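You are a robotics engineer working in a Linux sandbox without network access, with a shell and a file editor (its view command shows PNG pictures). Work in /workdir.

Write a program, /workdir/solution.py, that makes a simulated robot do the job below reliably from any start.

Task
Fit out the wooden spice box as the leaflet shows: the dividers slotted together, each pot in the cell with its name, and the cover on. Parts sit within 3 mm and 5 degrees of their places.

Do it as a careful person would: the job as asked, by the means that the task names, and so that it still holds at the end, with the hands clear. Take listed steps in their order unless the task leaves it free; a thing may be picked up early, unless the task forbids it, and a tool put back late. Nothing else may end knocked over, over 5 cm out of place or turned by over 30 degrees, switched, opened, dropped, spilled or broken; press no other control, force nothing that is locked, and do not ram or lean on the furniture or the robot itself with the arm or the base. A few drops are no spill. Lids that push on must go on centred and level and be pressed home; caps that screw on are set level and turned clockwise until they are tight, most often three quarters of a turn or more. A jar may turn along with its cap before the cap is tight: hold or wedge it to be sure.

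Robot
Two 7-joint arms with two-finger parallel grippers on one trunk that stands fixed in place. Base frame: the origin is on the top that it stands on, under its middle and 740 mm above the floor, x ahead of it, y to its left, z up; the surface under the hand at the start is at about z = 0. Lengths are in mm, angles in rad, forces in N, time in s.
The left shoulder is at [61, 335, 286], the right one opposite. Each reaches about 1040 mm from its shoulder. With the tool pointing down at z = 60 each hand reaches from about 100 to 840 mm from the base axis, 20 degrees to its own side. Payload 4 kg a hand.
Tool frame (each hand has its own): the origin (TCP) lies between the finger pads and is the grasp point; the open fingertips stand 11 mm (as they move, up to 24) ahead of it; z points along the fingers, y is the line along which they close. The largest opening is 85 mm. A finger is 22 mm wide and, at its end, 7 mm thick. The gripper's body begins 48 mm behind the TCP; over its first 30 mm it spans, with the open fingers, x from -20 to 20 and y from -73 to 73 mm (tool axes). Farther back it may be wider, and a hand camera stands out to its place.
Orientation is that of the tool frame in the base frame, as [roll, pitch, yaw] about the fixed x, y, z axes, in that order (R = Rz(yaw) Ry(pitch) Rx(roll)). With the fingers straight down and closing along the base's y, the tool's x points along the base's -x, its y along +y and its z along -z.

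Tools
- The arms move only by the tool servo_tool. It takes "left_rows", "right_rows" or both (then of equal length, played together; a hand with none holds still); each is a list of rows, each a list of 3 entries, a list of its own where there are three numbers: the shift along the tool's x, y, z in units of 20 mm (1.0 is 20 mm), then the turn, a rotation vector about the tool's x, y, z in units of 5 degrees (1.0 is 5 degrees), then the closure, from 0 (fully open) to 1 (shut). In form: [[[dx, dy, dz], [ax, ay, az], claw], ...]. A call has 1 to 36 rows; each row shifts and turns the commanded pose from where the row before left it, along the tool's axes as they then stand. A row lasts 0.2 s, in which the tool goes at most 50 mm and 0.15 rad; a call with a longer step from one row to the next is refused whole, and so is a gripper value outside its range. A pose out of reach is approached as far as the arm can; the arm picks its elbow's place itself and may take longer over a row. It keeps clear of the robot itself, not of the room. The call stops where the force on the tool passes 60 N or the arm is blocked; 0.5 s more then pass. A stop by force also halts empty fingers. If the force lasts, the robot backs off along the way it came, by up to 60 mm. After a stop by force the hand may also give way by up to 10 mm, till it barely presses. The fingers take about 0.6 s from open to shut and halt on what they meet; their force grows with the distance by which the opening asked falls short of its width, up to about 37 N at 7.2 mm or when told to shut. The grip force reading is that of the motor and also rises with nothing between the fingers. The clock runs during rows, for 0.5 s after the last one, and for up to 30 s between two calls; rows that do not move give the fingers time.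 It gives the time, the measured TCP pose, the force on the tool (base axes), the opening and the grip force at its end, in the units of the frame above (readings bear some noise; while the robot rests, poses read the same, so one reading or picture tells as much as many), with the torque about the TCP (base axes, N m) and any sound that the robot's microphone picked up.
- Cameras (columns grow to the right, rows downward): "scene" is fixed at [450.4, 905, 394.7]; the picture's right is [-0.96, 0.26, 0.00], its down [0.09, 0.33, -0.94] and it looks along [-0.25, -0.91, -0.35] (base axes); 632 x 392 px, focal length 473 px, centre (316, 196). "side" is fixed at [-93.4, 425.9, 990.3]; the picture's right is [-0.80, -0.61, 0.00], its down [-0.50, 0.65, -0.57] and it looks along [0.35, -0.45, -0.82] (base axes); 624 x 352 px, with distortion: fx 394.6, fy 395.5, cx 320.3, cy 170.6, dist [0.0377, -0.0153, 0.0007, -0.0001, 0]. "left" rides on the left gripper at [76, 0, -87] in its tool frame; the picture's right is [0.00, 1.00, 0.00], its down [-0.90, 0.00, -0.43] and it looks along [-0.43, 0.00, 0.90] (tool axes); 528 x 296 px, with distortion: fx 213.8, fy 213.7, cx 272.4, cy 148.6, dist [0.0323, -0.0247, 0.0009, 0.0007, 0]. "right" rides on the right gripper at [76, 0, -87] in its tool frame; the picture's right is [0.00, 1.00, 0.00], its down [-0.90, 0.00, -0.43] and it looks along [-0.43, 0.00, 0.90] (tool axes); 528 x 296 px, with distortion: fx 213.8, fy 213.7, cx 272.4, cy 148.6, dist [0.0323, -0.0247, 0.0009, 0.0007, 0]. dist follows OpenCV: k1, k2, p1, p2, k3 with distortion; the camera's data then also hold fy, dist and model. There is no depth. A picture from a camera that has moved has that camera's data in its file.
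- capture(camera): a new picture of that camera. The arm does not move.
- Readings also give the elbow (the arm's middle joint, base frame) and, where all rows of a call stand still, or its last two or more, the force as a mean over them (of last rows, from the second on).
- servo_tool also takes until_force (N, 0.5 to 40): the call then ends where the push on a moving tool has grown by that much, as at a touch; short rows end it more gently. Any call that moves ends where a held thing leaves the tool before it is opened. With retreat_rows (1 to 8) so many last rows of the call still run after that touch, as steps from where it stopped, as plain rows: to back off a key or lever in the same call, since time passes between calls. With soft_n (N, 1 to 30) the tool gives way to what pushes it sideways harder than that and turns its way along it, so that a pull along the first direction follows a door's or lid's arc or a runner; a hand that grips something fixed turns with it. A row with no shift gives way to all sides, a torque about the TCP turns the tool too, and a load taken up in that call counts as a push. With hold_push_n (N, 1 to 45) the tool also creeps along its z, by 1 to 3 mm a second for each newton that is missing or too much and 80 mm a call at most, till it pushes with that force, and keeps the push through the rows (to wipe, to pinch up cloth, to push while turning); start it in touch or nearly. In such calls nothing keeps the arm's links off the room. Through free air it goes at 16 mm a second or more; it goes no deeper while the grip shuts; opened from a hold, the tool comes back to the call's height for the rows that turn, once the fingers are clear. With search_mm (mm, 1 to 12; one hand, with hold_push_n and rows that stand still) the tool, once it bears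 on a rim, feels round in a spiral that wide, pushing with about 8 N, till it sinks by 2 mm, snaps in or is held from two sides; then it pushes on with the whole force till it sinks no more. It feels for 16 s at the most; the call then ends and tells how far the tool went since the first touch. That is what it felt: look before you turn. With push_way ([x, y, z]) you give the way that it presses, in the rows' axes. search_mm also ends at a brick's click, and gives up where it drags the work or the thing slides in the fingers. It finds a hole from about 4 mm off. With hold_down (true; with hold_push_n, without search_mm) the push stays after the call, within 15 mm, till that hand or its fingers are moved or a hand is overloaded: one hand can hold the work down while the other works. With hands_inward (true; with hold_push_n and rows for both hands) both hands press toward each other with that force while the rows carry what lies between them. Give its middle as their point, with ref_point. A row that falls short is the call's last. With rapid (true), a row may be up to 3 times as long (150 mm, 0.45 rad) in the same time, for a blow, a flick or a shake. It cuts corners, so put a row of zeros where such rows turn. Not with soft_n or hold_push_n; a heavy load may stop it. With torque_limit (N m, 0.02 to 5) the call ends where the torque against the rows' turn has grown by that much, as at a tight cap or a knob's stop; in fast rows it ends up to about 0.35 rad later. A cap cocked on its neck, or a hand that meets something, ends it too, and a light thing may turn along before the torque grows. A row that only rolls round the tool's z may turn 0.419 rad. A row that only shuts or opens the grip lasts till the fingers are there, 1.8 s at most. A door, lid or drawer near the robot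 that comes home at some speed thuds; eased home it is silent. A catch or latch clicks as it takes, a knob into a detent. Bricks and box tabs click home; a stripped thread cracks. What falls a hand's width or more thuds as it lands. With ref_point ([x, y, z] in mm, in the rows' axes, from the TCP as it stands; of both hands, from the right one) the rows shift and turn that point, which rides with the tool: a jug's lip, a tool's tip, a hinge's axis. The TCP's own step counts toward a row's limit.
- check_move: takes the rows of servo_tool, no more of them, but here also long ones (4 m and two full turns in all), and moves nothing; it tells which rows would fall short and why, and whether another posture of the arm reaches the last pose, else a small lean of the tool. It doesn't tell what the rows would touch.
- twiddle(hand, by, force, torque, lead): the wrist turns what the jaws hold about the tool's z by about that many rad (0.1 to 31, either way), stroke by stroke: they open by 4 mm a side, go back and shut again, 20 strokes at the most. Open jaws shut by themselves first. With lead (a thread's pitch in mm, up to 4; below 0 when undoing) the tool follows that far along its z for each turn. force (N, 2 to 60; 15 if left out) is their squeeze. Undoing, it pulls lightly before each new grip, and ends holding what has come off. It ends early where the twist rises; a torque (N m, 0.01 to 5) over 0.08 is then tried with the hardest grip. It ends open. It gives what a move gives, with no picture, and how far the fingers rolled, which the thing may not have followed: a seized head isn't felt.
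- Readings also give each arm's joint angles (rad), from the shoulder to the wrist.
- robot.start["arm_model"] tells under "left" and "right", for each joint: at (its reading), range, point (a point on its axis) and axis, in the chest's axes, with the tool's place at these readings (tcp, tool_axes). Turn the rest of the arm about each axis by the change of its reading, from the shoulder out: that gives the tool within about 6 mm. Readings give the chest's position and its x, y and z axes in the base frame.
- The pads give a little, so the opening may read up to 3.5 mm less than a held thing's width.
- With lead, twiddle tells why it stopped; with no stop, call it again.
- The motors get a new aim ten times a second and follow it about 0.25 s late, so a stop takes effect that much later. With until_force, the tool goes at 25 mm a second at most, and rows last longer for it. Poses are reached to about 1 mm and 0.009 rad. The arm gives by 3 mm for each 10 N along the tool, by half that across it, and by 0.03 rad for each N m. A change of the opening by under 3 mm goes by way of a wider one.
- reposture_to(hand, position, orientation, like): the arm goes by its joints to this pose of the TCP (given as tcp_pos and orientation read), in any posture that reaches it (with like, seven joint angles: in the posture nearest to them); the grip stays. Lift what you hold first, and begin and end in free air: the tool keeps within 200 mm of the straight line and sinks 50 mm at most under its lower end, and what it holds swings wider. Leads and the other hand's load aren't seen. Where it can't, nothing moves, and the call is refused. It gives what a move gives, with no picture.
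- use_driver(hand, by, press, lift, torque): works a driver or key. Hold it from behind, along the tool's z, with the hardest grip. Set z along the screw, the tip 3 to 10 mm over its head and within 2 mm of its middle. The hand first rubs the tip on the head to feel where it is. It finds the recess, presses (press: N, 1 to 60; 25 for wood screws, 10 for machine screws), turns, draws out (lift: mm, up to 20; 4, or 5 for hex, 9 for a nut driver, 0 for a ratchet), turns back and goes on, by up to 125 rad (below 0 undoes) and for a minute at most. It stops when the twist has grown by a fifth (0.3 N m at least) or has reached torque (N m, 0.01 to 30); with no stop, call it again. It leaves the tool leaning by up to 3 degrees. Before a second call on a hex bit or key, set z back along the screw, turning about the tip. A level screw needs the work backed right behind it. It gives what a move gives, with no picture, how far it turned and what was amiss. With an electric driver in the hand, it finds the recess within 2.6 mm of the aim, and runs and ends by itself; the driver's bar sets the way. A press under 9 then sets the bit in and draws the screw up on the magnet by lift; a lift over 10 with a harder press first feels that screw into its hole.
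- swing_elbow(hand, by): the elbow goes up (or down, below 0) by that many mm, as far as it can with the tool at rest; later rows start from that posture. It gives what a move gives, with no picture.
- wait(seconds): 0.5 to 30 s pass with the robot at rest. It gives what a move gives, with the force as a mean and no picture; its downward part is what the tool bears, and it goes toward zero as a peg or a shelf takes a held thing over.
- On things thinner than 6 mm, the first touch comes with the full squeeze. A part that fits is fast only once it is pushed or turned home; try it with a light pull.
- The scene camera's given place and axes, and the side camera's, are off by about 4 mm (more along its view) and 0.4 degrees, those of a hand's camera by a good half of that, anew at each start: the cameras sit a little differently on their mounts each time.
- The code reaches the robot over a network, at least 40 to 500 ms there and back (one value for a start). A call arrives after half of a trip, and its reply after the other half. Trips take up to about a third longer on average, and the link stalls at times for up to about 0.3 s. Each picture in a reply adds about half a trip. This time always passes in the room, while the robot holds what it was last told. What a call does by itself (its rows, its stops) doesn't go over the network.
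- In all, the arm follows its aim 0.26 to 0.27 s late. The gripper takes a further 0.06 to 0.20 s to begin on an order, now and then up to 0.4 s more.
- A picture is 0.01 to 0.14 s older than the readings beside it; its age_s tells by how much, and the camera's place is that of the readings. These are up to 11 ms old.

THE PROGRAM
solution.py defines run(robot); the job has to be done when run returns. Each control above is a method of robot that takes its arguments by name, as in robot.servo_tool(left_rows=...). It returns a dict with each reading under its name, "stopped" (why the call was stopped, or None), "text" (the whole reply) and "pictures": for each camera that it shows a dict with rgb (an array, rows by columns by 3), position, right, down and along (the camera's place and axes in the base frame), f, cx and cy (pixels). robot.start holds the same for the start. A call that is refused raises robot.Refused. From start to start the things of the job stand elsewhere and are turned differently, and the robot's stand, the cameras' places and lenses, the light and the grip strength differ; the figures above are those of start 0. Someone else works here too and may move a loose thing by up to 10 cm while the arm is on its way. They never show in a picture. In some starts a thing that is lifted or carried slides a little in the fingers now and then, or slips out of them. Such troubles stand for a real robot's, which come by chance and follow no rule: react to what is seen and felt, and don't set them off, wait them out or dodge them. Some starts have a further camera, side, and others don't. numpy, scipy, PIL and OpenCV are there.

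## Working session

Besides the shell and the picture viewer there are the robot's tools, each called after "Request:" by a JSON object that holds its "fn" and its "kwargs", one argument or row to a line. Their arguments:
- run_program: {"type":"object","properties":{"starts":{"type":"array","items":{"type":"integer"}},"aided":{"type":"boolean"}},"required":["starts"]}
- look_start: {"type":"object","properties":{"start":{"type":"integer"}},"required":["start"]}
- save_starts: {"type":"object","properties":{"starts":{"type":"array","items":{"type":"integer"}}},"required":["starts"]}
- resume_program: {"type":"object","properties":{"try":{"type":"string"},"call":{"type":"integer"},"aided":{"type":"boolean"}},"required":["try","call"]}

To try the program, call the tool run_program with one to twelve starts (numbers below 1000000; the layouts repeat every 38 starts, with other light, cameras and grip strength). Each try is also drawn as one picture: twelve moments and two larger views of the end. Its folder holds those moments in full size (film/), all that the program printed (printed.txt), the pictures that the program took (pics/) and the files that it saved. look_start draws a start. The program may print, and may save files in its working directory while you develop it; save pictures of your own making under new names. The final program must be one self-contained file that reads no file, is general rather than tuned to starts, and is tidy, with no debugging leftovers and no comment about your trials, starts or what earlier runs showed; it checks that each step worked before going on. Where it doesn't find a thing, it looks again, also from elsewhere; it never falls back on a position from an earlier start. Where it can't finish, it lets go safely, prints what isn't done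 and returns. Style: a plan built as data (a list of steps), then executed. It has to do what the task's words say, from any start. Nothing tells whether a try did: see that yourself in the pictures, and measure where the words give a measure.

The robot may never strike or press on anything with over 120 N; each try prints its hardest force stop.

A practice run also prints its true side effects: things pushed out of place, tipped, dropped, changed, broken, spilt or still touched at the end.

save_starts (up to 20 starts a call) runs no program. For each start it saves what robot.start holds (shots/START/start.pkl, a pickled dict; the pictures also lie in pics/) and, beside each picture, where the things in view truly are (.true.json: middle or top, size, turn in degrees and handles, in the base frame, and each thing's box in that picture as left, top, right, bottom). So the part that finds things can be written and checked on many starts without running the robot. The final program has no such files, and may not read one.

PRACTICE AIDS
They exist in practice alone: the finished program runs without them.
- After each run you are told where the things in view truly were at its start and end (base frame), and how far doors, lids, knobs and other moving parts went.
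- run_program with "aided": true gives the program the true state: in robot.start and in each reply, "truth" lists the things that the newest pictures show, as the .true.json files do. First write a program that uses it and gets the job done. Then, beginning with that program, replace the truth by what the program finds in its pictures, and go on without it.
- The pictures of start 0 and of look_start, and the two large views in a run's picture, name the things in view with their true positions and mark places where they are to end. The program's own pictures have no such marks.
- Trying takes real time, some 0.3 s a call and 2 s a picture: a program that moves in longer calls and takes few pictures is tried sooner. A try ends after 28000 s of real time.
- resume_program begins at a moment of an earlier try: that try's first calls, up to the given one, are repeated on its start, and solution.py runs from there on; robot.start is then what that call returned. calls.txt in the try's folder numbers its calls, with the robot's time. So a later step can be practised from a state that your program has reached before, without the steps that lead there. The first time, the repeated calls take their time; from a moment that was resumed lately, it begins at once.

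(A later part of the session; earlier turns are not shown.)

```bash
cd /workdir; cat src/e_arm.py
```

```text
# ---------------------------------------------------------------------------------------------
# Room to move: solids measured against a hand made of balls
# ---------------------------------------------------------------------------------------------
def capsule(start, end, radius):
    """The distance function of a rod with round ends."""
    start, along = np.array(start, float), np.subtract(end, start)

    def distance(points):
        share = np.clip((points - start) @ along / (along @ along), 0, 1)
        return np.linalg.norm(points - start - share[..., None] * along, axis=-1) - radius
    return distance


def wall(normal, offset):
    return lambda points: offset - points @ np.array(normal, float)


def hand_balls(gap):
    """Fingers, links, body, camera and wrist as rows of x, y, z, radius, margins included."""
    tip = fingertip(gap)
    balls = [(x, side * (gap / 2 + r), tip - back, r)
             for side in (-1, 1) for x in (-7.5, 0, 7.5)
             for back, r in ((4, 4), (10, 4.5), (17, 5.5), (25, 7), (34, 9))]
    balls += [(0, side * (gap / 2 + out), z, 24)
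              for side in (-1, 1) for out, z in ((10, -42), (14, -60), (0, -75))]
    balls += [(0, 0, -70, 26), (0, 0, -105, 48), (0, 0, -145, 58), (0, 0, -200, 56),
              (0, 0, -255, 56), (0, 0, -310, 64)]
    balls += [(84, 0, -100, 34), (55, 0, -125, 34), (-45, 0, -130, 32),
              (55, -25, -175, 34), (55, 25, -175, 34)]
    return np.array(balls, float)


# ---------------------------------------------------------------------------------------------
# An arm
# ---------------------------------------------------------------------------------------------
OPEN = 85.0
ROW_MM, ROW_RAD, MAX_ROWS = 45.0, 0.14, 34
GRID_MM, GRID_RAD = 1.0, 0.5 * DEG              # the finest steps that the arm takes
SAFE_Z = 85.0                                   # nothing loose on the table is higher
MOST_ROLL = 2.6
CAMERA_AT = np.array([76.0, 0.0, -87.0])


class Arm:
    def __init__(self, robot, side):
        self.robot, self.side = robot, side
        self.reading = robot.start
        self.opening = OPEN
        self.load = np.zeros((0, 4))            # balls round what is held, in the tool frame
        self.eye = Eye()
        model = robot.start["arm_model"][side]
        points = np.vstack([model["point"], model["tcp"]]) + robot.start["chest position"]
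        self.shoulder = np.r_[points[0, :2], points[1, 2]]
        links = np.diff(points[[1, 3, 5, 7]], axis=0)
        self.upper, self.fore, self.hand = np.linalg.norm(links, axis=1)
        self.signs = np.ones(7)
        self.signs[::2] = np.sign((np.array(model["axis"])[::2] * np.vstack([[0, 0, 1], links])).sum(1))

    # -- readings --
    @property
    def pose(self):
        pose = shift(*self.reading[self.side + "_tcp_pos"])
        pose[:3, :3] = Rotation.from_euler("xyz", self.reading[self.side + "_orientation"]).as_matrix()
        return pose

    @property
    def gap(self):
        return self.reading[self.side + "_finger_gap"]

    @property
    def force(self):
        return np.array(self.reading[self.side + "_ft_force"])

    @property
    def torque(self):
        return np.array(self.reading[self.side + "_wrist_torque"])

    def solids(self, pose=None, margin=0):
        """This arm, as it stands or at a pose, as something that the other one has to keep away from."""
        elbow = self.reading[self.side + "_elbow"] if pose is None else self.elbow(self.wrist(pose))
        pose = self.pose if pose is None else pose
        return [capsule(start, end, radius + margin) for start, end, radius in (
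            (self.shoulder, elbow, 65), (elbow, self.wrist(pose), 65), (self.wrist(pose), carry(pose, [0, 0, -40]), 80),
            (carry(pose, CAMERA_AT), carry(pose, [0, 0, -150]), 45))]

    # -- kinematics, with the elbow up --
    def wrist(self, pose):
        return pose[..., :3, 3] - self.hand * pose[..., :3, 2]

    def bearing(self, point):
        return np.arctan2(point[..., 1] - self.shoulder[1], point[..., 0] - self.shoulder[0])

    def roll(self, pose):
        """The tool's turn about the vertical, counted from the middle of the wrist's range."""
        return wrap(heading(pose) - self.bearing(self.wrist(pose)) - np.pi)

    def bend(self, wrist):
        """Shoulder and elbow angles that bring the wrist to these points."""
        out = wrist - self.shoulder
        span = np.linalg.norm(out, axis=-1)
        elbow = np.arccos(np.clip((span ** 2 - self.upper ** 2 - self.fore ** 2)
                                  / (2 * self.upper * self.fore), -1, 1))
        lift = np.arccos(out[..., 2] / span) - np.arctan2(self.fore * np.sin(elbow),
                                                          self.upper + self.fore * np.cos(elbow))
        return lift, elbow

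    def elbow(self, wrist):
        lift = self.bend(wrist)[0][..., None]
        outward = unit((wrist - self.shoulder) * [1, 1, 0])
        return self.shoulder + self.upper * (np.sin(lift) * outward + np.cos(lift) * [0, 0, 1])

    def joints(self, pose):
        wrist = self.wrist(pose)
        lift, elbow = self.bend(wrist)
        rest = (turn(y=-lift - elbow) @ turn(z=-self.bearing(wrist)) @ pose @ turn(z=np.pi))[:3, :3]
        way = 1.0 if rest[0, 2] >= 0 else -1.0
        fifth = np.arctan2(way * rest[1, 2], way * rest[0, 2])
        sixth = way * np.arccos(np.clip(rest[2, 2], -1, 1))
        seventh = np.arctan2(way * rest[2, 1], -way * rest[2, 0])
        return self.signs * [self.bearing(wrist), lift, 0, elbow, fifth, sixth, seventh]

    def fold(self, poses):
        """The angle between the forearm and the tool."""
        wrist = self.wrist(poses)
        return np.arccos(np.clip((unit(wrist - self.elbow(wrist)) * poses[..., :3, 2]).sum(-1), -1, 1))

    def reaches(self, poses, spare=0.0):
        """Which of these poses keep the elbow and the wrist short of their ends, with so much to spare."""
        wrist = self.wrist(poses)
        elbow = self.bend(wrist)[1]
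        return ((elbow > 0.35 + spare) & (elbow < 2.5 - spare / 3) & (self.fold(poses) < 1.98 - spare)
                & (np.abs(self.bearing(wrist)) < 2.0 - spare))

    @property
    def balls(self):
        return np.vstack([hand_balls(self.gap), self.load])

    def room(self, poses, solids, balls):
        """The least clearance from the solids of these balls and the forearm at each pose."""
        centres = np.einsum("nij,kj->nki", poses[:, :3, :3], balls[:, :3]) + poses[:, None, :3, 3]
        wrist = self.wrist(poses)
        forearm = [wrist + share * (self.elbow(wrist) - wrist) for share in (0.3, 0.65, 1.0)]
        centres = np.concatenate([centres, np.stack(forearm, 1)], 1)
        radii = np.r_[balls[:, 3], 60, 60, 70]
        return np.min([(solid(centres) - radii).min(1) for solid in solids], axis=0)

    def costs(self, stations, solids, gap):
        """How awkward it is to pass each column of these poses; infinite where it can't be done."""
        costs = np.full(len(stations[0]), np.inf)
        able = np.all([self.reaches(poses, 0.12) & (np.abs(self.roll(poses)) < MOST_ROLL) for poses in stations], 0)
        room = np.full(len(costs), np.inf)
        for poses in stations:
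            if able.any():
                room[able] = np.minimum(room[able], self.room(poses[able], solids, hand_balls(gap)))
                able &= room > 0
        poses = stations[0][able]
        lean, elbow = np.arccos(np.clip(-poses[:, 2, 2], -1, 1)), self.bend(self.wrist(poses))[1]
        costs[able] = (8 * lean + 0.1 * self.roll(poses) ** 2 + 0.15 * np.maximum(10 - room[able], 0)
                       + 3 * np.maximum(np.abs(elbow - 1.5) - 0.7, 0) + 3 * np.maximum(0.3 - self.fold(poses), 0))
        return costs

    # -- paths --
    def sweep(self, start, end, round_base):
        """Poses from start to end, straight or round the arm's base, turning the way the wrist can."""
        ends = []
        for pose in (start, end):
            bearing = self.bearing(self.wrist(pose))
            wrist = self.wrist(pose)
            place = ([bearing, np.hypot(*(wrist - self.shoulder)[:2]), pose[2, 3]] if round_base
                     else pose[:3, 3])
            ends.append(np.r_[place, bearing + np.pi + self.roll(pose), yaw_and_swing(pose)[1]])
        poses = []
        for state in np.linspace(*ends, 25):
            pose = flat(*state[:4]) @ DOWN @ turn(*state[4:])
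            if round_base:
                pose[:2, 3] = (self.shoulder[:2] + self.hand * pose[:2, 2]
                               + state[1] * np.array([np.cos(state[0]), np.sin(state[0])]))
            poses.append(pose)
        return poses

    def route(self, start, end, solids):
        """The lowest clear path between two poses that passes over all loose things, or None."""
        balls = self.balls
        ends = self.room(np.array([start, end]), solids, balls)
        lowest = np.array([(carry(pose, balls[:, :3])[:, 2] - balls[:, 3]).min() for pose in (start, end)])
        for height in SAFE_Z + np.array([0, 30, 70, 120, 180, 250]):
            rise, fall = np.maximum(height - lowest, 0)
            for round_base in (False, True):
                poses = np.array([shift(z=z) @ start for z in np.linspace(0, rise, 8)]
                                 + self.sweep(shift(z=rise) @ start, shift(z=fall) @ end, round_base)
                                 + [shift(z=z) @ end for z in np.linspace(fall, 0, 8)])
                away = np.linalg.norm(poses[:, None, :3, 3] - [start[:3, 3], end[:3, 3]], axis=-1)
                needed = np.minimum(12, (ends - 1 + 0.15 * np.maximum(away - 40, 0)).min(1))
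                if (self.room(poses, solids, balls) >= needed).all() and self.reaches(poses[away.min(1) > 25]).all():
                    return poses
        return None

    def detour(self, start, end, solids):
        """A clear path by way of a pose in free air, or None."""
        rng = np.random.default_rng(0)
        for spread in np.linspace(40, 200, 60):
            near = self.sweep(start, end, True)[rng.choice([0, 12, 24])]
            via = shift(*rng.normal(0, spread, 2), max(190 - near[2, 3], 0) + rng.uniform(0, 80)) @ near
            if self.costs([via[None]], solids, self.gap)[0] < np.inf:
                legs = self.route(start, via, solids), self.route(via, end, solids)
                if legs[0] is not None and legs[1] is not None:
                    return np.concatenate(legs)
        return None

    # -- moves --
    def rows(self, steps):
        claw = float(np.clip(1 - self.opening / OPEN, 0, 1))
        return [[(step[:3] / 20).tolist(), (step[3:] / (5 * DEG)).tolist(), claw] for step in steps]

    def send(self, steps, **options):
        """Play steps given in the tool's axes; return why the call was stopped, if it was."""
        self.reading = self.robot.servo_tool(**{self.side + "_rows": self.rows(steps)}, **options)
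        return self.reading["stopped"]

    @staticmethod
    def paced(poses, speed):
        """Steps along the poses that keep within a row's limits and start and end gently."""
        parts = np.array([untwist(inverse(a) @ b) for a, b in zip(poses, poses[1:])])
        effort = np.r_[0, np.cumsum(1e-9 + np.maximum(np.linalg.norm(parts[:, :3], axis=1) / ROW_MM,
                                                      np.linalg.norm(parts[:, 3:], axis=1) / ROW_RAD))]
        count = int(np.ceil(effort[-1] / speed)) + 1
        pace = np.minimum(np.minimum(np.arange(count), np.arange(count)[::-1]) + 1, 2)
        marks = [poses[0]]
        for at in np.cumsum(pace) / pace.sum() * effort[-1]:
            k = min(np.searchsorted(effort, at) - 1, len(parts) - 1)
            marks.append(poses[k] @ twist(parts[k] * (at - effort[k]) / (effort[k + 1] - effort[k])))
        return [untwist(inverse(a) @ b) for a, b in zip(marks, marks[1:])]

    def follow(self, poses, speed=1.0):
        steps = self.paced(poses, speed) + [np.zeros(6)]
        for first in range(0, len(steps), MAX_ROWS):
            stopped = self.send(steps[first:first + MAX_ROWS])
            if stopped:
                raise Trouble(f"the {self.side} arm was stopped: {stopped}")

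    def at(self, pose, mm=8.0, angle=2.5 * DEG):
        error = untwist(inverse(pose) @ self.pose)
        return np.linalg.norm(error[:3]) < mm and np.linalg.norm(error[3:]) < angle

    def go(self, pose, solids):
        """Travel through free air to a pose."""
        for _ in range(3):
            poses = self.route(self.pose, pose, solids)
            if poses is None:
                poses = self.detour(self.pose, pose, solids)
            if poses is None:
                raise Trouble(f"the {self.side} arm has no clear way")
            self.follow(poses, 0.8 if len(self.load) else 1.0)
            sag = self.elbow(self.wrist(self.pose))[2] - self.reading[self.side + "_elbow"][2]
            if sag > 45:
                self.reading = self.robot.swing_elbow(hand=self.side, by=float(sag))
            if self.at(pose):
                return
        raise Trouble(f"the {self.side} arm fell short")

    def slide(self, pose, speed=0.6):
        """Go straight to a nearby pose."""
        self.follow([self.pose, pose], speed)

    def step(self, way, rotation=(0, 0, 0), rows=1, rest=1, **options):
        """Shift and turn the tool, along the base's axes, in equal rows; then stand still for some."""
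        into = self.pose[:3, :3].T
        return self.send([np.r_[into @ way, into @ rotation] / rows] * rows + [np.zeros(6)] * rest, **options)

    def straighten(self, pose):
        """Go by the joints to a pose in free air, with the elbow up and the wrist unwound."""
        self.reading = self.robot.reposture_to(
            hand=self.side, position=pose[:3, 3].tolist(), like=self.joints(pose).tolist(),
            orientation=Rotation.from_matrix(pose[:3, :3]).as_euler("xyz").tolist())

    def set_opening(self, opening):
        self.opening = opening
        self.send([np.zeros(6)])

    def look(self):
        return View(self.robot.capture(camera=self.side)["pictures"][self.side], self.eye, self.pose, self.gap)
```

```bash
cd /workdir; sed -n 1,330p src/f_job.py
```

```text
# ---------------------------------------------------------------------------------------------
# How the parts are held
# ---------------------------------------------------------------------------------------------
# width: between the pads; opening: to come and go; aim: height over its place at which a part is
# lined up; gates: heights at which it has to be free of touch; press: the force that seats it;
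# slack: how far over its place it may seem to be when it is down.
Handling = namedtuple("Handling", "width opening aim gates press slack")
DIVIDER = Handling(DIVIDER_THICKNESS, 22, 33, (27, 23), 8, 2.5)
POT = Handling(2 * POT_RADIUS, 58, 8, (), 5, 7)
HANDLING = {"long": DIVIDER, "short": DIVIDER, "cover": Handling(2 * KNOB_RADIUS, 44, 11, (4,), 10, 2.5),
            **dict.fromkeys(CELLS, POT)}
HOVER, NEAR = 100.0, 28.0                       # how far back from a grip the hand stops to look
IN_GUIDES = np.array([0.1, 0.2, 8, 0.003, 0.08, 0.002])     # how far a slotted divider may give, in its own axes
IN_HAND = np.array([4, 1, 2, 0.01, 0.05, 0.02])             # how far a part may give, in the tool's axes


def grips_of(kind, leans):
    """Tool poses in a part's frame; the tool may lean about the line along which the fingers close."""
    grips = []
    for lean in np.array(leans) * DEG:
        if kind in DIVIDER_HALF:
            yaws, touch, beyond = (0, 180), (-18, 0, -9), 7 - 9 * abs(np.sin(lean))
        elif kind == "cover":
            yaws, touch, beyond = range(0, 360, 30), (0, 0, KNOB_TOP - 7), 10 - 9 * abs(np.sin(lean))
        else:
            yaws, touch, beyond = range(0, 360, 15), (0, 0, POT_HEIGHT / 2 + 16 * np.cos(lean)), 5.5
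        grips += [turn(z=yaw * DEG) @ shift(*touch) @ DOWN @ turn(y=lean)
                  @ shift(z=beyond - fingertip(HANDLING[kind].width)) for yaw in yaws]
    return np.array(grips)


def balls_round(thing):
    """Balls that fill a thing, as rows of x, y, z, radius."""
    low, high = thing.shape.low, thing.shape.high
    if thing.kind in CELLS:
        return np.c_[carry(thing.pose, np.vstack([ring(16, 10, 8), ring(16, 38, 8)])), np.full(16, 10)]
    radius = 13.0
    axes = [np.linspace(a + radius, b - radius, int((b - a) / 24) + 1) if b - a > 2 * radius else [(a + b) / 2]
            for a, b in zip(low, high)]
    centres = carry(thing.pose, grid(*axes[:2], axes[2][:1]))
    return np.c_[centres, np.full(len(centres), radius)]


# ---------------------------------------------------------------------------------------------
# What is where
# ---------------------------------------------------------------------------------------------
PARKED = {"left": pointing_down((440, -45, 700), 135 * DEG, 60 * DEG),
          "right": pointing_down((350, -524, 430), 90 * DEG)}
LOOKOUTS = [[("right", PARKED["right"]), ("right", pointing_down((350, -224, 430), 90 * DEG)),
             ("left", pointing_down((300, 100, 430), 90 * DEG)),
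             ("left", pointing_down((300, 170, 440), 90 * DEG, -20 * DEG))],
            [("right", pointing_down((520, -560, 380), 150 * DEG)), ("right", pointing_down((230, -600, 380), 0)),
             ("right", pointing_down((280, -100, 380), 180 * DEG)),
             ("left", pointing_down((300, 330, 400), 180 * DEG))]]
KINDS = {"box": "box", "cover": "cover", "long divider": "long", "left divider": "short", "right divider": "short",
         **{name: name for name in CELLS}}


class Scene:
    """The two arms and what they know of the things on the table."""

    def __init__(self, robot):
        self.robot = robot
        self.arms = {side: Arm(robot, side) for side in ("left", "right")}
        self.things = {}
        self.placed = {}                        # poses in the box's frame of the parts that are in it
        self.held = self.grip = None            # the name of what the working arm holds; its pose in the tool frame
        self.arm = self.arms["right"]
        self.table = None                       # the chart of the last survey
        self.surveyed = False
        self.fixed = [wall([0, 0, -1], -BOARD_Z), capsule([0, 0, 0], [0, 0, 40], 70),
                      capsule([0, 0, 80], [-200, 0, 900], 45)]
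        self.fixed += [capsule(arm.shoulder * [1, 1, 0], arm.shoulder, 52) for arm in self.arms.values()]

    def others(self, name):
        return [thing for other, thing in self.things.items() if other != name]

    def solids(self, but=None):
        return self.fixed + [thing.distance for name, thing in self.things.items() if name not in (but, self.held)]

    def partner(self, arm):
        return self.arms["left" if arm.side == "right" else "right"]

    def obstacles(self, arm, but=None):
        """What an arm has to avoid once the other one is parked."""
        return self.solids(but) + self.partner(arm).solids(PARKED[self.partner(arm).side], 25)

    # -- getting about --
    def rise(self):
        """Bring both hands from wherever they start to above everything."""
        for side in ("right", "left"):
            arm = self.arms[side]
            start, high = arm.pose, arm.pose
            high[:3, 3] = min(high[0, 3], 400), high[1, 3], 380
            arm.follow([start, shift(z=max(330 - start[2, 3], 0)) @ start, high])
            lookout = next(pose for whose, pose in LOOKOUTS[0] if whose == side)
            if np.abs(arm.reading[side + "_joint angles"] - arm.joints(arm.pose))[:6].max() > 0.7:
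                arm.straighten(lookout)
            else:
                arm.go(lookout, self.fixed)
        self.arm = self.arms["left"]

    def go(self, pose):
        self.arm.go(pose, self.solids() + self.partner(self.arm).solids())

    def use(self, arm):
        """Make this the working arm, with the other one out of its way."""
        if arm is not self.arm and not self.arm.at(PARKED[self.arm.side]):
            self.go(PARKED[self.arm.side])
        self.arm = arm

    def look_at(self, point, height=200, slant=0.55, roll=None, arms=None):
        """Look at a point from a camera that is so high over it and sees it at this slant."""
        poses = np.array([pointing_down(point, yaw * DEG, lean * DEG) @ shift(*[slant * height, 0, -height] - CAMERA_AT)
                          for yaw in range(0, 360, 20) for lean in (0, -20, 20, -40, 40)])
        options = []
        for arm in arms or self.arms.values():
            costs = arm.costs([poses], self.obstacles(arm), arm.gap) + 2 * (arm is not self.arm)
            costs += 0.7 * np.abs(arm.roll(poses) - (arm.roll(arm.pose) if roll is None else roll))
            options += [(costs[k], arm, poses[k]) for k in np.argsort(costs)[:3] if np.isfinite(costs[k])]
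        for _, arm, pose in sorted(options, key=lambda option: option[0]):
            self.use(arm)
            if arms is None:
                self.calibrate()
            try:
                self.go(pose)
                return arm.look()
            except Trouble as trouble:
                print(trouble)
        raise Trouble(f"no camera gets to see the place {np.round(point)}")

    def look_again(self, point, height=200):
        """Look at a point from another side than the working hand's camera does now."""
        roll = self.arm.roll(self.arm.pose)
        return self.look_at(point, height, roll=roll - np.copysign(0.85, roll), arms=[self.arm])

    def calibrate(self):
        """Learn how the working arm's camera sits, from looks at the box from several sides."""
        arm, box, views = self.arm, self.things["box"], []
        if arm.eye.calibrated:
            return
        way = np.sign(arm.roll(arm.pose)) or 1.0
        for height, slant, roll in ((200, 0.3, 1.5), (200, 0.75, 0), (140, 0.35, 0), (180, 0.3, -1.5)):
            before = box.middle
            views.append(self.look_at(before, height, slant, way * roll, [arm]))
            self.find("box", views[-1])
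            box.pose = flat(*box.pose[:2, 3], 0, yaw_of(box.pose))
            if len(views) > 1 and np.linalg.norm(box.middle - before) > 14:
                raise Trouble("the box has moved")
        if fit(box, views, self.others("box"), reaches=(10, 7, 4, 2.5, 2), calibrate=arm.eye) < 0.5:
            arm.eye.correction = np.eye(4)
            raise Trouble("the looks at the box don't agree")
        arm.eye.calibrated = True

    # -- finding things --
    def survey(self):
        """Look over the whole table and find all that isn't in the box."""
        views = []
        for lookouts in LOOKOUTS:
            for side, pose in sorted(lookouts, key=lambda lookout: lookout[0] != self.arm.side):
                try:
                    self.use(self.arms[side])
                    self.go(pose)
                    views.append(self.arm.look())
                except Trouble as trouble:
                    print(trouble)
            try:
                self.take_stock(views)
                self.surveyed = True
                return
            except Lost as lost:
                print(lost)
        raise Trouble("not all things were found")

    def take_stock(self, views):
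        def chart():
            seen = [thing for name, thing in found.items() if name == "leaflet" or thing.kind in DIVIDER_HALF]
            return Chart([view.without(seen) for view in views], (450, -60), (540, 740), 4)

        def best(name, pattern, yaws, least=0.5):
            score, pose = chart().best(pattern, yaws * DEG)
            if score < least:
                raise Lost(f"the {name} is not in sight")
            return pose

        found = {}
        if "leaflet" not in self.things:
            foot = best("leaflet", leaflet_pattern(), np.arange(-165, -14, 1.5), 0.7)
            self.fixed.append(wall(*back_wall(chart(), foot)))
            self.things["leaflet"] = Thing("leaflet", foot @ turn(x=-LEAFLET_LEAN))
        found["leaflet"] = self.things["leaflet"]
        found["cover"] = Thing("cover", best("cover", COVER_PATTERN, np.arange(0, 180, 5)) @ shift(z=COVER_REST))
        if "box" in self.things and np.linalg.norm((found["cover"].middle - self.things["box"].middle)[:2]) < 70:
            found["box"] = self.things["box"]
            found["cover"].pose[2, 3] = SHOULDER_Z + 4
        else:
            found["box"] = Thing("box", best("box", self.box_pattern(), np.arange(0, 360, 6)))
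        found.update({name: Thing(KINDS[name], found["box"].pose @ pose) for name, pose in self.placed.items()})
        for name, kind in KINDS.items():
            if kind in DIVIDER_HALF and name not in found:
                pose = best(name, divider_pattern(kind, RACK_TOP), np.arange(0, 180, 3))
                found[name] = Thing(kind, pose @ shift(z=RACK_TOP))
        self.table = chart()
        self.things.update(found)
        self.take_stock_of_pots(views, pot_places(self.table, found.values()))

    def take_stock_of_pots(self, views, places):
        """Look closely at the likely places till all loose pots are found, and give them their names."""
        names = [name for name in CELLS if name not in self.placed]
        known = [thing for name, thing in self.things.items() if name not in names]
        places = [place for place in places if min(solid(np.r_[place, 40]) for solid in self.fixed) > 15]
        pots, close = [], []
        for place in places[:len(names) + 3]:
            if len(pots) == len(names) or any(np.linalg.norm(pot.middle[:2] - place) < 35 for pot in pots):
                continue
            close.append(self.look_at(np.r_[place, 30]))
            found = [(*find_pot(close[-1], place, known + pots), close[-1])]
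            if found[0][1] < 0.6:
                close.append(self.look_again(np.r_[place, 30]))
                found.append((*find_pot(close[-1], place, known + pots), close[-1]))
            pot, share, pot.view = max(found, key=lambda entry: entry[1])
            if share > 0.42:
                pots.append(pot)
        if len(pots) < len(names):
            raise Lost("a pot is not in sight")
        scores = [[spice_scores(pot.pose, views + close)[name] for name in names] for pot in pots]
        for row, column in zip(*linear_sum_assignment(np.log(np.reshape(scores, (len(pots),) * 2) + 0.02), True)):
            self.things[names[column]] = Thing(names[column], pots[row].pose)
            self.turn_to_label(self.things[names[column]], pots[row].view)

    @staticmethod
    def turn_to_label(pot, view):
        """Turn a pot's frame to its lettering, where that can be read."""
        if tilt_of(pot.pose) < 50 * DEG:
            angle, clearness = read_label(pot, [view])
            if clearness > 0.42:
                pot.pose = pot.pose @ turn(z=angle)

    def box_pattern(self):
        parts = [Thing("box", np.eye(4))] + [Thing(KINDS[name], pose) for name, pose in self.placed.items()]
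        return [part for part in pattern_of(parts) if part[0] not in ("beech", "brass", "salt")]

    def refine(self, name, view, reaches=(4, 2.5, 2), least=0.0):
        """Correct a thing's pose from a view, unless less than a share of its edges fit; give that share."""
        thing, others = copy.copy(self.things[name]), self.others(name)
        if name in CELLS:
            thing, share = fit_pot(name, [thing.pose], view, others, reaches)
        else:
            level = name != "cover" and view.eye.calibrated
            share = fit(thing, [view], others, ON_TABLE if level else PROPPED, reaches)
        if share >= least:
            self.move(name, thing.pose)
        return share

    def move(self, name, pose):
        """Note a thing's new pose; the box takes along what is in it."""
        self.things[name].pose = pose
        if name == "box":
            for part, place in self.placed.items():
                self.things[part].pose = pose @ place

    def locate_pot(self, name, view):
        pot, others = self.things[name], self.others(name)
        if self.refine(name, view, (7, 4, 2.5, 2), least=0.5) < 0.5:
            places = pot_places(Chart([view.without([self.things["leaflet"]])], pot.middle[:2], 170, 3), others)
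            for found, share in (find_pot(view, place, others, name) for place in places[:2]):
                unmoved = np.linalg.norm(found.middle - pot.middle) < 10
                if share > 0.3 and unmoved or share > 0.45 and spice_scores(found.pose, [view])[name] > 0.1:
                    pot.pose = found.pose
                    break
            else:
                raise Lost(f"the {name} is not where it was")
        self.turn_to_label(pot, view)

    def locate(self, name, view):
        """Find a thing in a close view, though it may have been moved by a hand's width."""
        if name in CELLS:
            return self.locate_pot(name, view)
        thing = self.things[name]
        before = thing.pose
        fits = [(self.refine(name, view, (6, 4, 2.5, 2)), thing.pose)]
        if fits[0][0] < 0.65 or thing.kind in DIVIDER_HALF:
            pattern = (self.box_pattern() if name == "box" else COVER_PATTERN if name == "cover"
                       else divider_pattern(thing.kind, before[2, 3]))
            alike = [other for other in self.others(name) if {thing.kind, other.kind} <= set(DIVIDER_HALF)]
            hidden = alike + [self.things[other] for other in (self.held, "leaflet") if other not in (None, "cover")]
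            guess = Chart([view.without(hidden)], before[:2, 3], 240, 3).best(
                pattern, yaw_of(before) + np.arange(-45, 46, 3) * DEG)[1]
            self.move(name, shift(z=COVER_REST if name == "cover" else before[2, 3]) @ guess)
            fits.append((self.refine(name, view, (12, 8, 5, 3, 2)), thing.pose))
        share, pose = max(fits, key=lambda entry: entry[0])
        self.move(name, pose if share > 0.45 else before)
        if share <= 0.45:
            raise Lost(f"the {name} is not where it was")

    def find(self, name, view):
        """Locate a thing in a view, or else from higher up and another side."""
        try:
            self.locate(name, view)
        except Lost:
            self.locate(name, self.look_again(self.things[name].middle, 290))


# ---------------------------------------------------------------------------------------------
# The work
# ---------------------------------------------------------------------------------------------
class Job(Scene):
    def __init__(self, robot):
        super().__init__(robot)
        self.origin = None                      # where the held part came from
        self.tried, self.failed = None, []      # the tool pose being worked at; those at which trouble came up

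    # -- choosing --
    def costs(self, arm, name, poses):
        """How awkward it is to take or leave a part at each of these tool poses."""
        costs = arm.costs([poses, poses @ shift(z=-NEAR), poses @ shift(z=-HOVER), shift(z=SAFE_Z) @ poses],
                          self.obstacles(arm, but=name), HANDLING[KINDS[name]].opening)
        for pose in self.failed:
            costs += 5 * (np.abs(poses - pose)[:, :3] < [0.3, 0.3, 0.3, 50]).all((1, 2))
        return costs

    def choose(self, name, goals, leans=range(-30, 31, 10)):
        """The arm, grip and goal with which a part is moved most easily, or None."""
        grips, options = grips_of(KINDS[name], leans), []
        picks = self.things[name].pose @ grips
        for arm in self.arms.values():
            costs = self.costs(arm, name, picks) + 1.0 * (not arm.eye.calibrated)
            costs += 0.3 * np.abs(arm.roll(picks) - arm.roll(arm.pose)) if arm is self.arm else 1.5
            costs += 1.5 * np.abs(grips[:, 1, 1]) * (name == "cover") + 2 * (name in CELLS and arm.side == "left")
            good = np.argsort(costs)[:min(np.isfinite(costs).sum(), 50)]
```

```bash
cd /workdir; sed -n 330,640p src/f_job.py
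```

```text
            good = np.argsort(costs)[:min(np.isfinite(costs).sum(), 50)]
            for goal in goals if len(good) else ():
                total = costs[good] + self.costs(arm, name, goal @ grips[good])
                options.append((total.min(), arm, grips[good[total.argmin()]], goal))
        best = min(options, key=lambda option: option[0], default=(np.inf,))
        return best[1:] if np.isfinite(best[0]) else None

    def free_spots(self, name):
        """Level poses on bare table, with room round them, between it and the box."""
        bare = (self.table.map("table", 0) > 0.5).astype(np.uint8)
        margin = self.table.cell * cv2.distanceTransform(cv2.medianBlur(bare, 5), cv2.DIST_L2, 3)[::6, ::6].ravel()
        points = np.c_[self.table.places[::6, ::6].reshape(-1, 2), np.full(len(margin), 30)][margin > 42]
        room = np.min([solid(points) for solid in self.solids(but=name)[1:]], 0)
        reach = np.linalg.norm((points - self.arms["right"].shoulder)[:, :2], axis=-1)
        costs = (np.linalg.norm(points - (self.things[name].middle + self.things["box"].middle) / 2, axis=-1)
                 + 4 * np.maximum(110 - room, 0) + 3 * np.maximum(np.abs(reach - 440) - 170, 0))
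        spots = []
        for point in points[np.argsort(costs)][room[np.argsort(costs)] > 50]:
            if len(spots) < 4 and all(np.linalg.norm(point - spot) > 110 for spot in spots):
                spots.append(point)
        return [flat(*spot[:2], 0, yaw * DEG) for spot in spots for yaw in range(0, 360, 30)]

    def plan(self, step):
        """Arm, grip and goal for a step; a pot that can't go straight in is first stood or laid on the table."""
        name = step.name
        choice = self.choose(name, [self.things["box"].pose @ place for place in step.places])
        if choice is None and name in CELLS:
            spots = self.free_spots(name)
            choice = self.choose(name, spots, range(-60, 61, 15))
            if choice is None:
                lying = [spot @ shift(z=POT_RADIUS) @ turn(y=90 * DEG) @ shift(z=-POT_HEIGHT / 2) for spot in spots]
                lying.sort(key=lambda pose: self.costs(self.arms["right"], name, pose @ grips_of(name, (-45, 45))).min())
                choice = self.choose(name, lying[:len(lying) // 3], range(-150, 151, 15))
        if choice is None:
            raise Trouble(f"no hand can move the {name}")
        return choice

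    # -- picking up --
    def pick_up(self, step):
        """Take a step's part; give the pose where it is to go."""
        name, seen = step.name, False
        thing, handling = self.things[name], HANDLING[KINDS[name]]
        for _ in range(6):
            arm, grip, goal = self.plan(step)
            hover = thing.pose @ grip @ shift(z=-HOVER)
            if seen and arm is self.arm and arm.at(hover, 25, 20 * DEG):
                break
            self.use(arm)
            self.calibrate()
            arm.opening = handling.opening
            self.tried = thing.pose @ grip
            self.go(hover)
            self.find(name, arm.look())
            seen = True
        else:
            raise Trouble(f"no steady grip on the {name} was found")
        arm.slide(thing.pose @ grip @ shift(z=-NEAR))
        view = arm.look()
        for _ in range(3):
            if self.refine(name, view) < 0.3:
                raise Trouble(f"the {name} has moved")
            error = untwist(inverse(view.tool) @ thing.pose @ grip)
            if np.linalg.norm(error[:3]) < 2.2 and np.linalg.norm(error[3:5]) < 3 * DEG:
                break
            rows = int(np.linalg.norm(error[:3]) / 4) + 1
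            if arm.send([error / rows] * rows + [np.zeros(6)], until_force=8):
                raise Trouble(f"the fingers met something at the {name}")
            view = arm.look()
        self.origin, self.grip = thing.pose, inverse(view.tool) @ thing.pose
        if name in CELLS:
            self.grip = shift(y=-carry(inverse(view.tool), thing.middle)[1]) @ self.grip
        arm.set_opening(0)
        self.held = name
        self.placed.pop(name, None)
        arm.load = balls_round(Thing(thing.kind, self.grip))
        self.check_fingers()
        stopped = arm.step([0, 0, 30], rows=5, rest=0, until_force=20)
        self.check_fingers()
        if stopped:
            raise Trouble(f"the {name} doesn't come up freely")
        return goal

    def check_fingers(self):
        if self.held and not 0.4 < self.arm.gap / HANDLING[KINDS[self.held]].width < 1.8:
            raise Dropped(f"the {self.held} is not between the fingers")

    def check_hold(self, view):
        """See how the held part sits in the fingers."""
        self.check_fingers()
        thing, fits = self.things[self.held], []
        axes = view.tool @ shift(z=fingertip(self.arm.gap) - 8)
        slips = [np.eye(4)] + [shift(x, 0, z) @ turn(y=angle * DEG) for x, z, angle in
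                               ((0, 6, 0), (6, 0, 0), (-6, 0, 0), (0, 0, 12), (0, 0, -12), (0, 0, 25), (0, 0, -25))]
        for slip in slips:
            thing.pose = axes @ slip @ inverse(axes) @ view.tool @ self.grip
            fits.append((fit(thing, [view], self.others(self.held), IN_HAND, (7, 4, 2.5, 2), axes), thing.pose))
            if fits[0][0] > 0.65:
                break
        share, thing.pose = max(fits, key=lambda entry: entry[0])
        if share < 0.35:
            raise Trouble(f"the {self.held} sits askew in the fingers")
        if self.held in CELLS:                  # its glass mirrors too much for small changes to be believed
            ends = [view.project(carry(pose, [[0, 0, 0], [0, 0, POT_HEIGHT]]))[0]
                    for pose in (thing.pose, view.tool @ self.grip)]
            if np.abs(ends[0] - ends[1]).max() < 2.5:
                thing.pose = view.tool @ self.grip
        self.grip = inverse(view.tool) @ thing.pose

    # -- setting down --
    def line_up(self, place, height, tries=4):
        """Bring the held part to so high over its place in the box, by what the camera shows of both."""
        arm, thing = self.arm, self.things[self.held]
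        foot = [0, 0, thing.shape.low[2]]
        for left in reversed(range(tries)):
            view = arm.look()
            self.check_hold(view)
            if self.refine("box", view, least=0.6) < 0.25:
                raise Trouble("the box has moved")
            goal = shift(z=height) @ self.things["box"].pose @ place
            rotation = untwist(goal @ inverse(thing.pose))[3:]
            coarse = 1.5 * DEG if thing.kind in CELLS else 0.62 * GRID_RAD
            rotation = np.round(rotation / GRID_RAD) * GRID_RAD * (np.abs(rotation) > coarse)
            turned = shift(*view.tool[:3, 3]) @ turn(*rotation) @ shift(*-view.tool[:3, 3]) @ thing.pose
            error = carry(goal, foot) - carry(turned, foot)
            if not left or (np.abs(error[:2]).max() < 0.62 * GRID_MM and not rotation.any()):
                return height - error[2]
            arm.step(np.round(error / GRID_MM) * GRID_MM, rotation, rows=1 + int(np.linalg.norm(rotation) / 0.05))

    def lower(self, height, handling):
        """Lower the held part from this height over its place; say whether it got there."""
        arm = self.arm
        arm.step([0, 0, 0], rest=2)
        level, free = arm.pose[2, 3] - height, arm.force
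        for gate in handling.gates:
            way = np.round(level + gate - arm.pose[2, 3])
            arm.step([0, 0, way], rows=int(abs(way) / 2) + 1, rest=3)
            if (arm.force - free)[2] > 2.5:
                return False
        if arm.pose[2, 3] - level > 6:
            way = np.round(level + 3 - arm.pose[2, 3])
            arm.step([0, 0, way], rows=int(-way / 2.5) + 1, rest=0, until_force=handling.press)
        arm.step([0, 0, -8], rows=8, rest=0, until_force=handling.press)
        return arm.pose[2, 3] - level < handling.slack

    def set_in(self, place):
        """Put the held part in its place in the box."""
        arm, name = self.arm, self.held
        handling, box = HANDLING[KINDS[name]], self.things["box"]
        foot = (box.pose @ place)[2, 3] + self.things[name].shape.low[2]
        for _ in range(3):
            pose = box.pose @ place @ inverse(self.grip)
            self.tried = pose
            self.go(shift(z=SAFE_Z + 15 - foot) @ pose)
            view = arm.look()
            self.check_hold(view)
            self.find("box", view)
            if arm.at(shift(z=SAFE_Z + 15 - foot) @ box.pose @ place @ inverse(self.grip), 20, 20 * DEG):
                break
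        else:
            raise Trouble(f"the {name} doesn't get over its place")
        arm.slide(shift(z=SAFE_Z - foot - 20) @ box.pose @ place @ inverse(self.grip))
        way = untwist(inverse(arm.pose) @ shift(z=handling.aim) @ box.pose @ place @ inverse(self.grip))
        if arm.send([way / 10] * 10 + [np.zeros(6)], until_force=6):
            raise Trouble(f"the {name} met something over the box")
        for x, y in ((0, 0), (0, 0), (0.8, 0), (-0.8, 0), (0, 0.8), (0, -0.8), (1.6, 0), (-1.6, 0)):
            height = self.line_up(place @ shift(x, y), handling.aim)
            top = arm.pose[2, 3]
            if self.lower(height, handling):
                self.let_go()
                return
            self.check_fingers()
            arm.step([0, 0, np.round(top - arm.pose[2, 3])], rows=4)
        raise Trouble(f"the {name} doesn't go in")

    def set_aside(self, goal):
        """Put the held part down outside the box."""
        arm, thing = self.arm, self.things[self.held]
        self.go(shift(z=SAFE_Z) @ goal @ inverse(self.grip))
        try:
            self.check_hold(arm.look())
        except Dropped:
            raise
        except Trouble as trouble:
            print(trouble)
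        arm.slide(shift(z=SAFE_Z - 15) @ goal @ inverse(self.grip))
        if not arm.step([0, 0, 30 - SAFE_Z], rows=12, rest=0, until_force=5):
            arm.step([0, 0, -24], rows=16, rest=0, until_force=5)
        thing.pose = arm.pose @ self.grip
        self.let_go()

    def let_go(self):
        arm, thing = self.arm, self.things[self.held]
        thing.pose = arm.pose @ self.grip
        arm.set_opening(HANDLING[thing.kind].opening)
        self.held, arm.load = None, np.zeros((0, 4))
        arm.follow([arm.pose, arm.pose @ shift(z=-NEAR), shift(z=35) @ arm.pose @ shift(z=-NEAR)], 0.5)

    def sits(self, step):
        """See whether a part is in one of its places, and note it if so."""
        name, thing, box = step.name, self.things[step.name], self.things["box"]
        place = min(step.places, key=lambda place: np.abs(box.pose @ place - thing.pose)[:3, :3].sum())
        ends = np.array([thing.shape.low, thing.shape.high, thing.shape.high * [1, -1, 1]]) * [1, 1, 0]
        for again in (thing.kind in DIVIDER_HALF, True):
            view = self.look_again(thing.middle, 170) if again else self.arm.look()
            if name != "cover":
                self.find("box", view)
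            if thing.kind in DIVIDER_HALF:
                thing.pose = box.pose @ place
                share = fit(thing, [view], self.others(name), IN_GUIDES, axes=thing.pose)
            else:
                share = self.refine(name, view, (6, 4, 2.5, 2))
            if name in CELLS:
                self.turn_to_label(thing, view)
            off = inverse(box.pose @ place) @ thing.pose
            if (share > 0.4 and np.hypot(*off[:2, 3]) < (4 if name == "cover" else 2.2)
                    and abs(yaw_of(off)) < 3.5 * DEG and np.abs(carry(off, ends)[:, 2]).max() < 2.5):
                self.placed[name] = place @ off if name in CELLS else place
                return True
        return False

    def put(self, step):
        """One try at a step; say whether the part is in its place after it."""
        goal = self.pick_up(step)
        place = inverse(self.things["box"].pose) @ goal
        if not any(np.allclose(place, other, atol=1e-3) for other in step.places):
            self.set_aside(goal)
            return False
        self.set_in(place)
        return self.sits(step)

    def recover(self):
        """After trouble: go up, and put back what is still in the hand."""
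        arm = self.arm
        arm.step([0, 0, 0], rest=0)
        arm.step([0, 0, np.clip(SAFE_Z + 40 - arm.pose[2, 3], 0, 60)], rows=6)
        try:
            self.check_fingers()
            if self.held:
                self.set_aside(self.origin)
        except Dropped as dropped:
            print(dropped)
            self.things[self.held].pose = self.origin
            self.held, arm.load = None, np.zeros((0, 4))

    def carry_out(self, step, tries=8):
        """Do a step, starting afresh after trouble; say whether it is done."""
        for attempt in range(tries):
            try:
                if self.held or self.arm.pose[2, 3] < SAFE_Z:
                    self.recover()
                if not self.surveyed:
                    self.survey()
                if self.put(step):
                    return True
            except (Trouble, self.robot.Refused) as trouble:
                print(f"{step.name}: {trouble}")
                if self.tried is not None and not isinstance(trouble, Dropped):
                    self.failed.append(self.tried)
                if type(trouble) is Lost or attempt % 3 == 2:
                    self.surveyed = False
        return False

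    def stand_clear(self):
        try:
            if self.held:
                self.recover()
        except Trouble as trouble:
            print(trouble)
        try:
            self.go(PARKED[self.arm.side])
        except Trouble as trouble:
            print(trouble)


# ---------------------------------------------------------------------------------------------
# The plan: the parts in the leaflet's order, each with its possible poses in the box's frame
# ---------------------------------------------------------------------------------------------
Step = namedtuple("Step", "name places")


def either_way(x, y, z, yaw):
    return [flat(x, y, z, yaw), flat(x, y, z, yaw + np.pi)]


PLAN = [Step("long divider", either_way(0, 0, FLOOR_Z + DIVIDER_HEIGHT, 0)),
        Step("left divider", either_way(-CROSSING, 0, FLOOR_Z + DIVIDER_HEIGHT, np.pi / 2)),
        Step("right divider", either_way(CROSSING, 0, FLOOR_Z + DIVIDER_HEIGHT, np.pi / 2)),
        *[Step(name, [flat(x, y, FLOOR_Z, 0)]) for name, (x, y) in CELLS.items()],
        Step("cover", either_way(0, 0, SHOULDER_Z, 0))]


def run(robot):
    job = Job(robot)
    job.rise()
    undone = list(PLAN)
    while undone and job.carry_out(undone[0]):
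        print(f"The {undone.pop(0).name} is in its place.")
    job.stand_clear()
    if undone:
        print("Not done:", ", ".join(step.name for step in undone))
```

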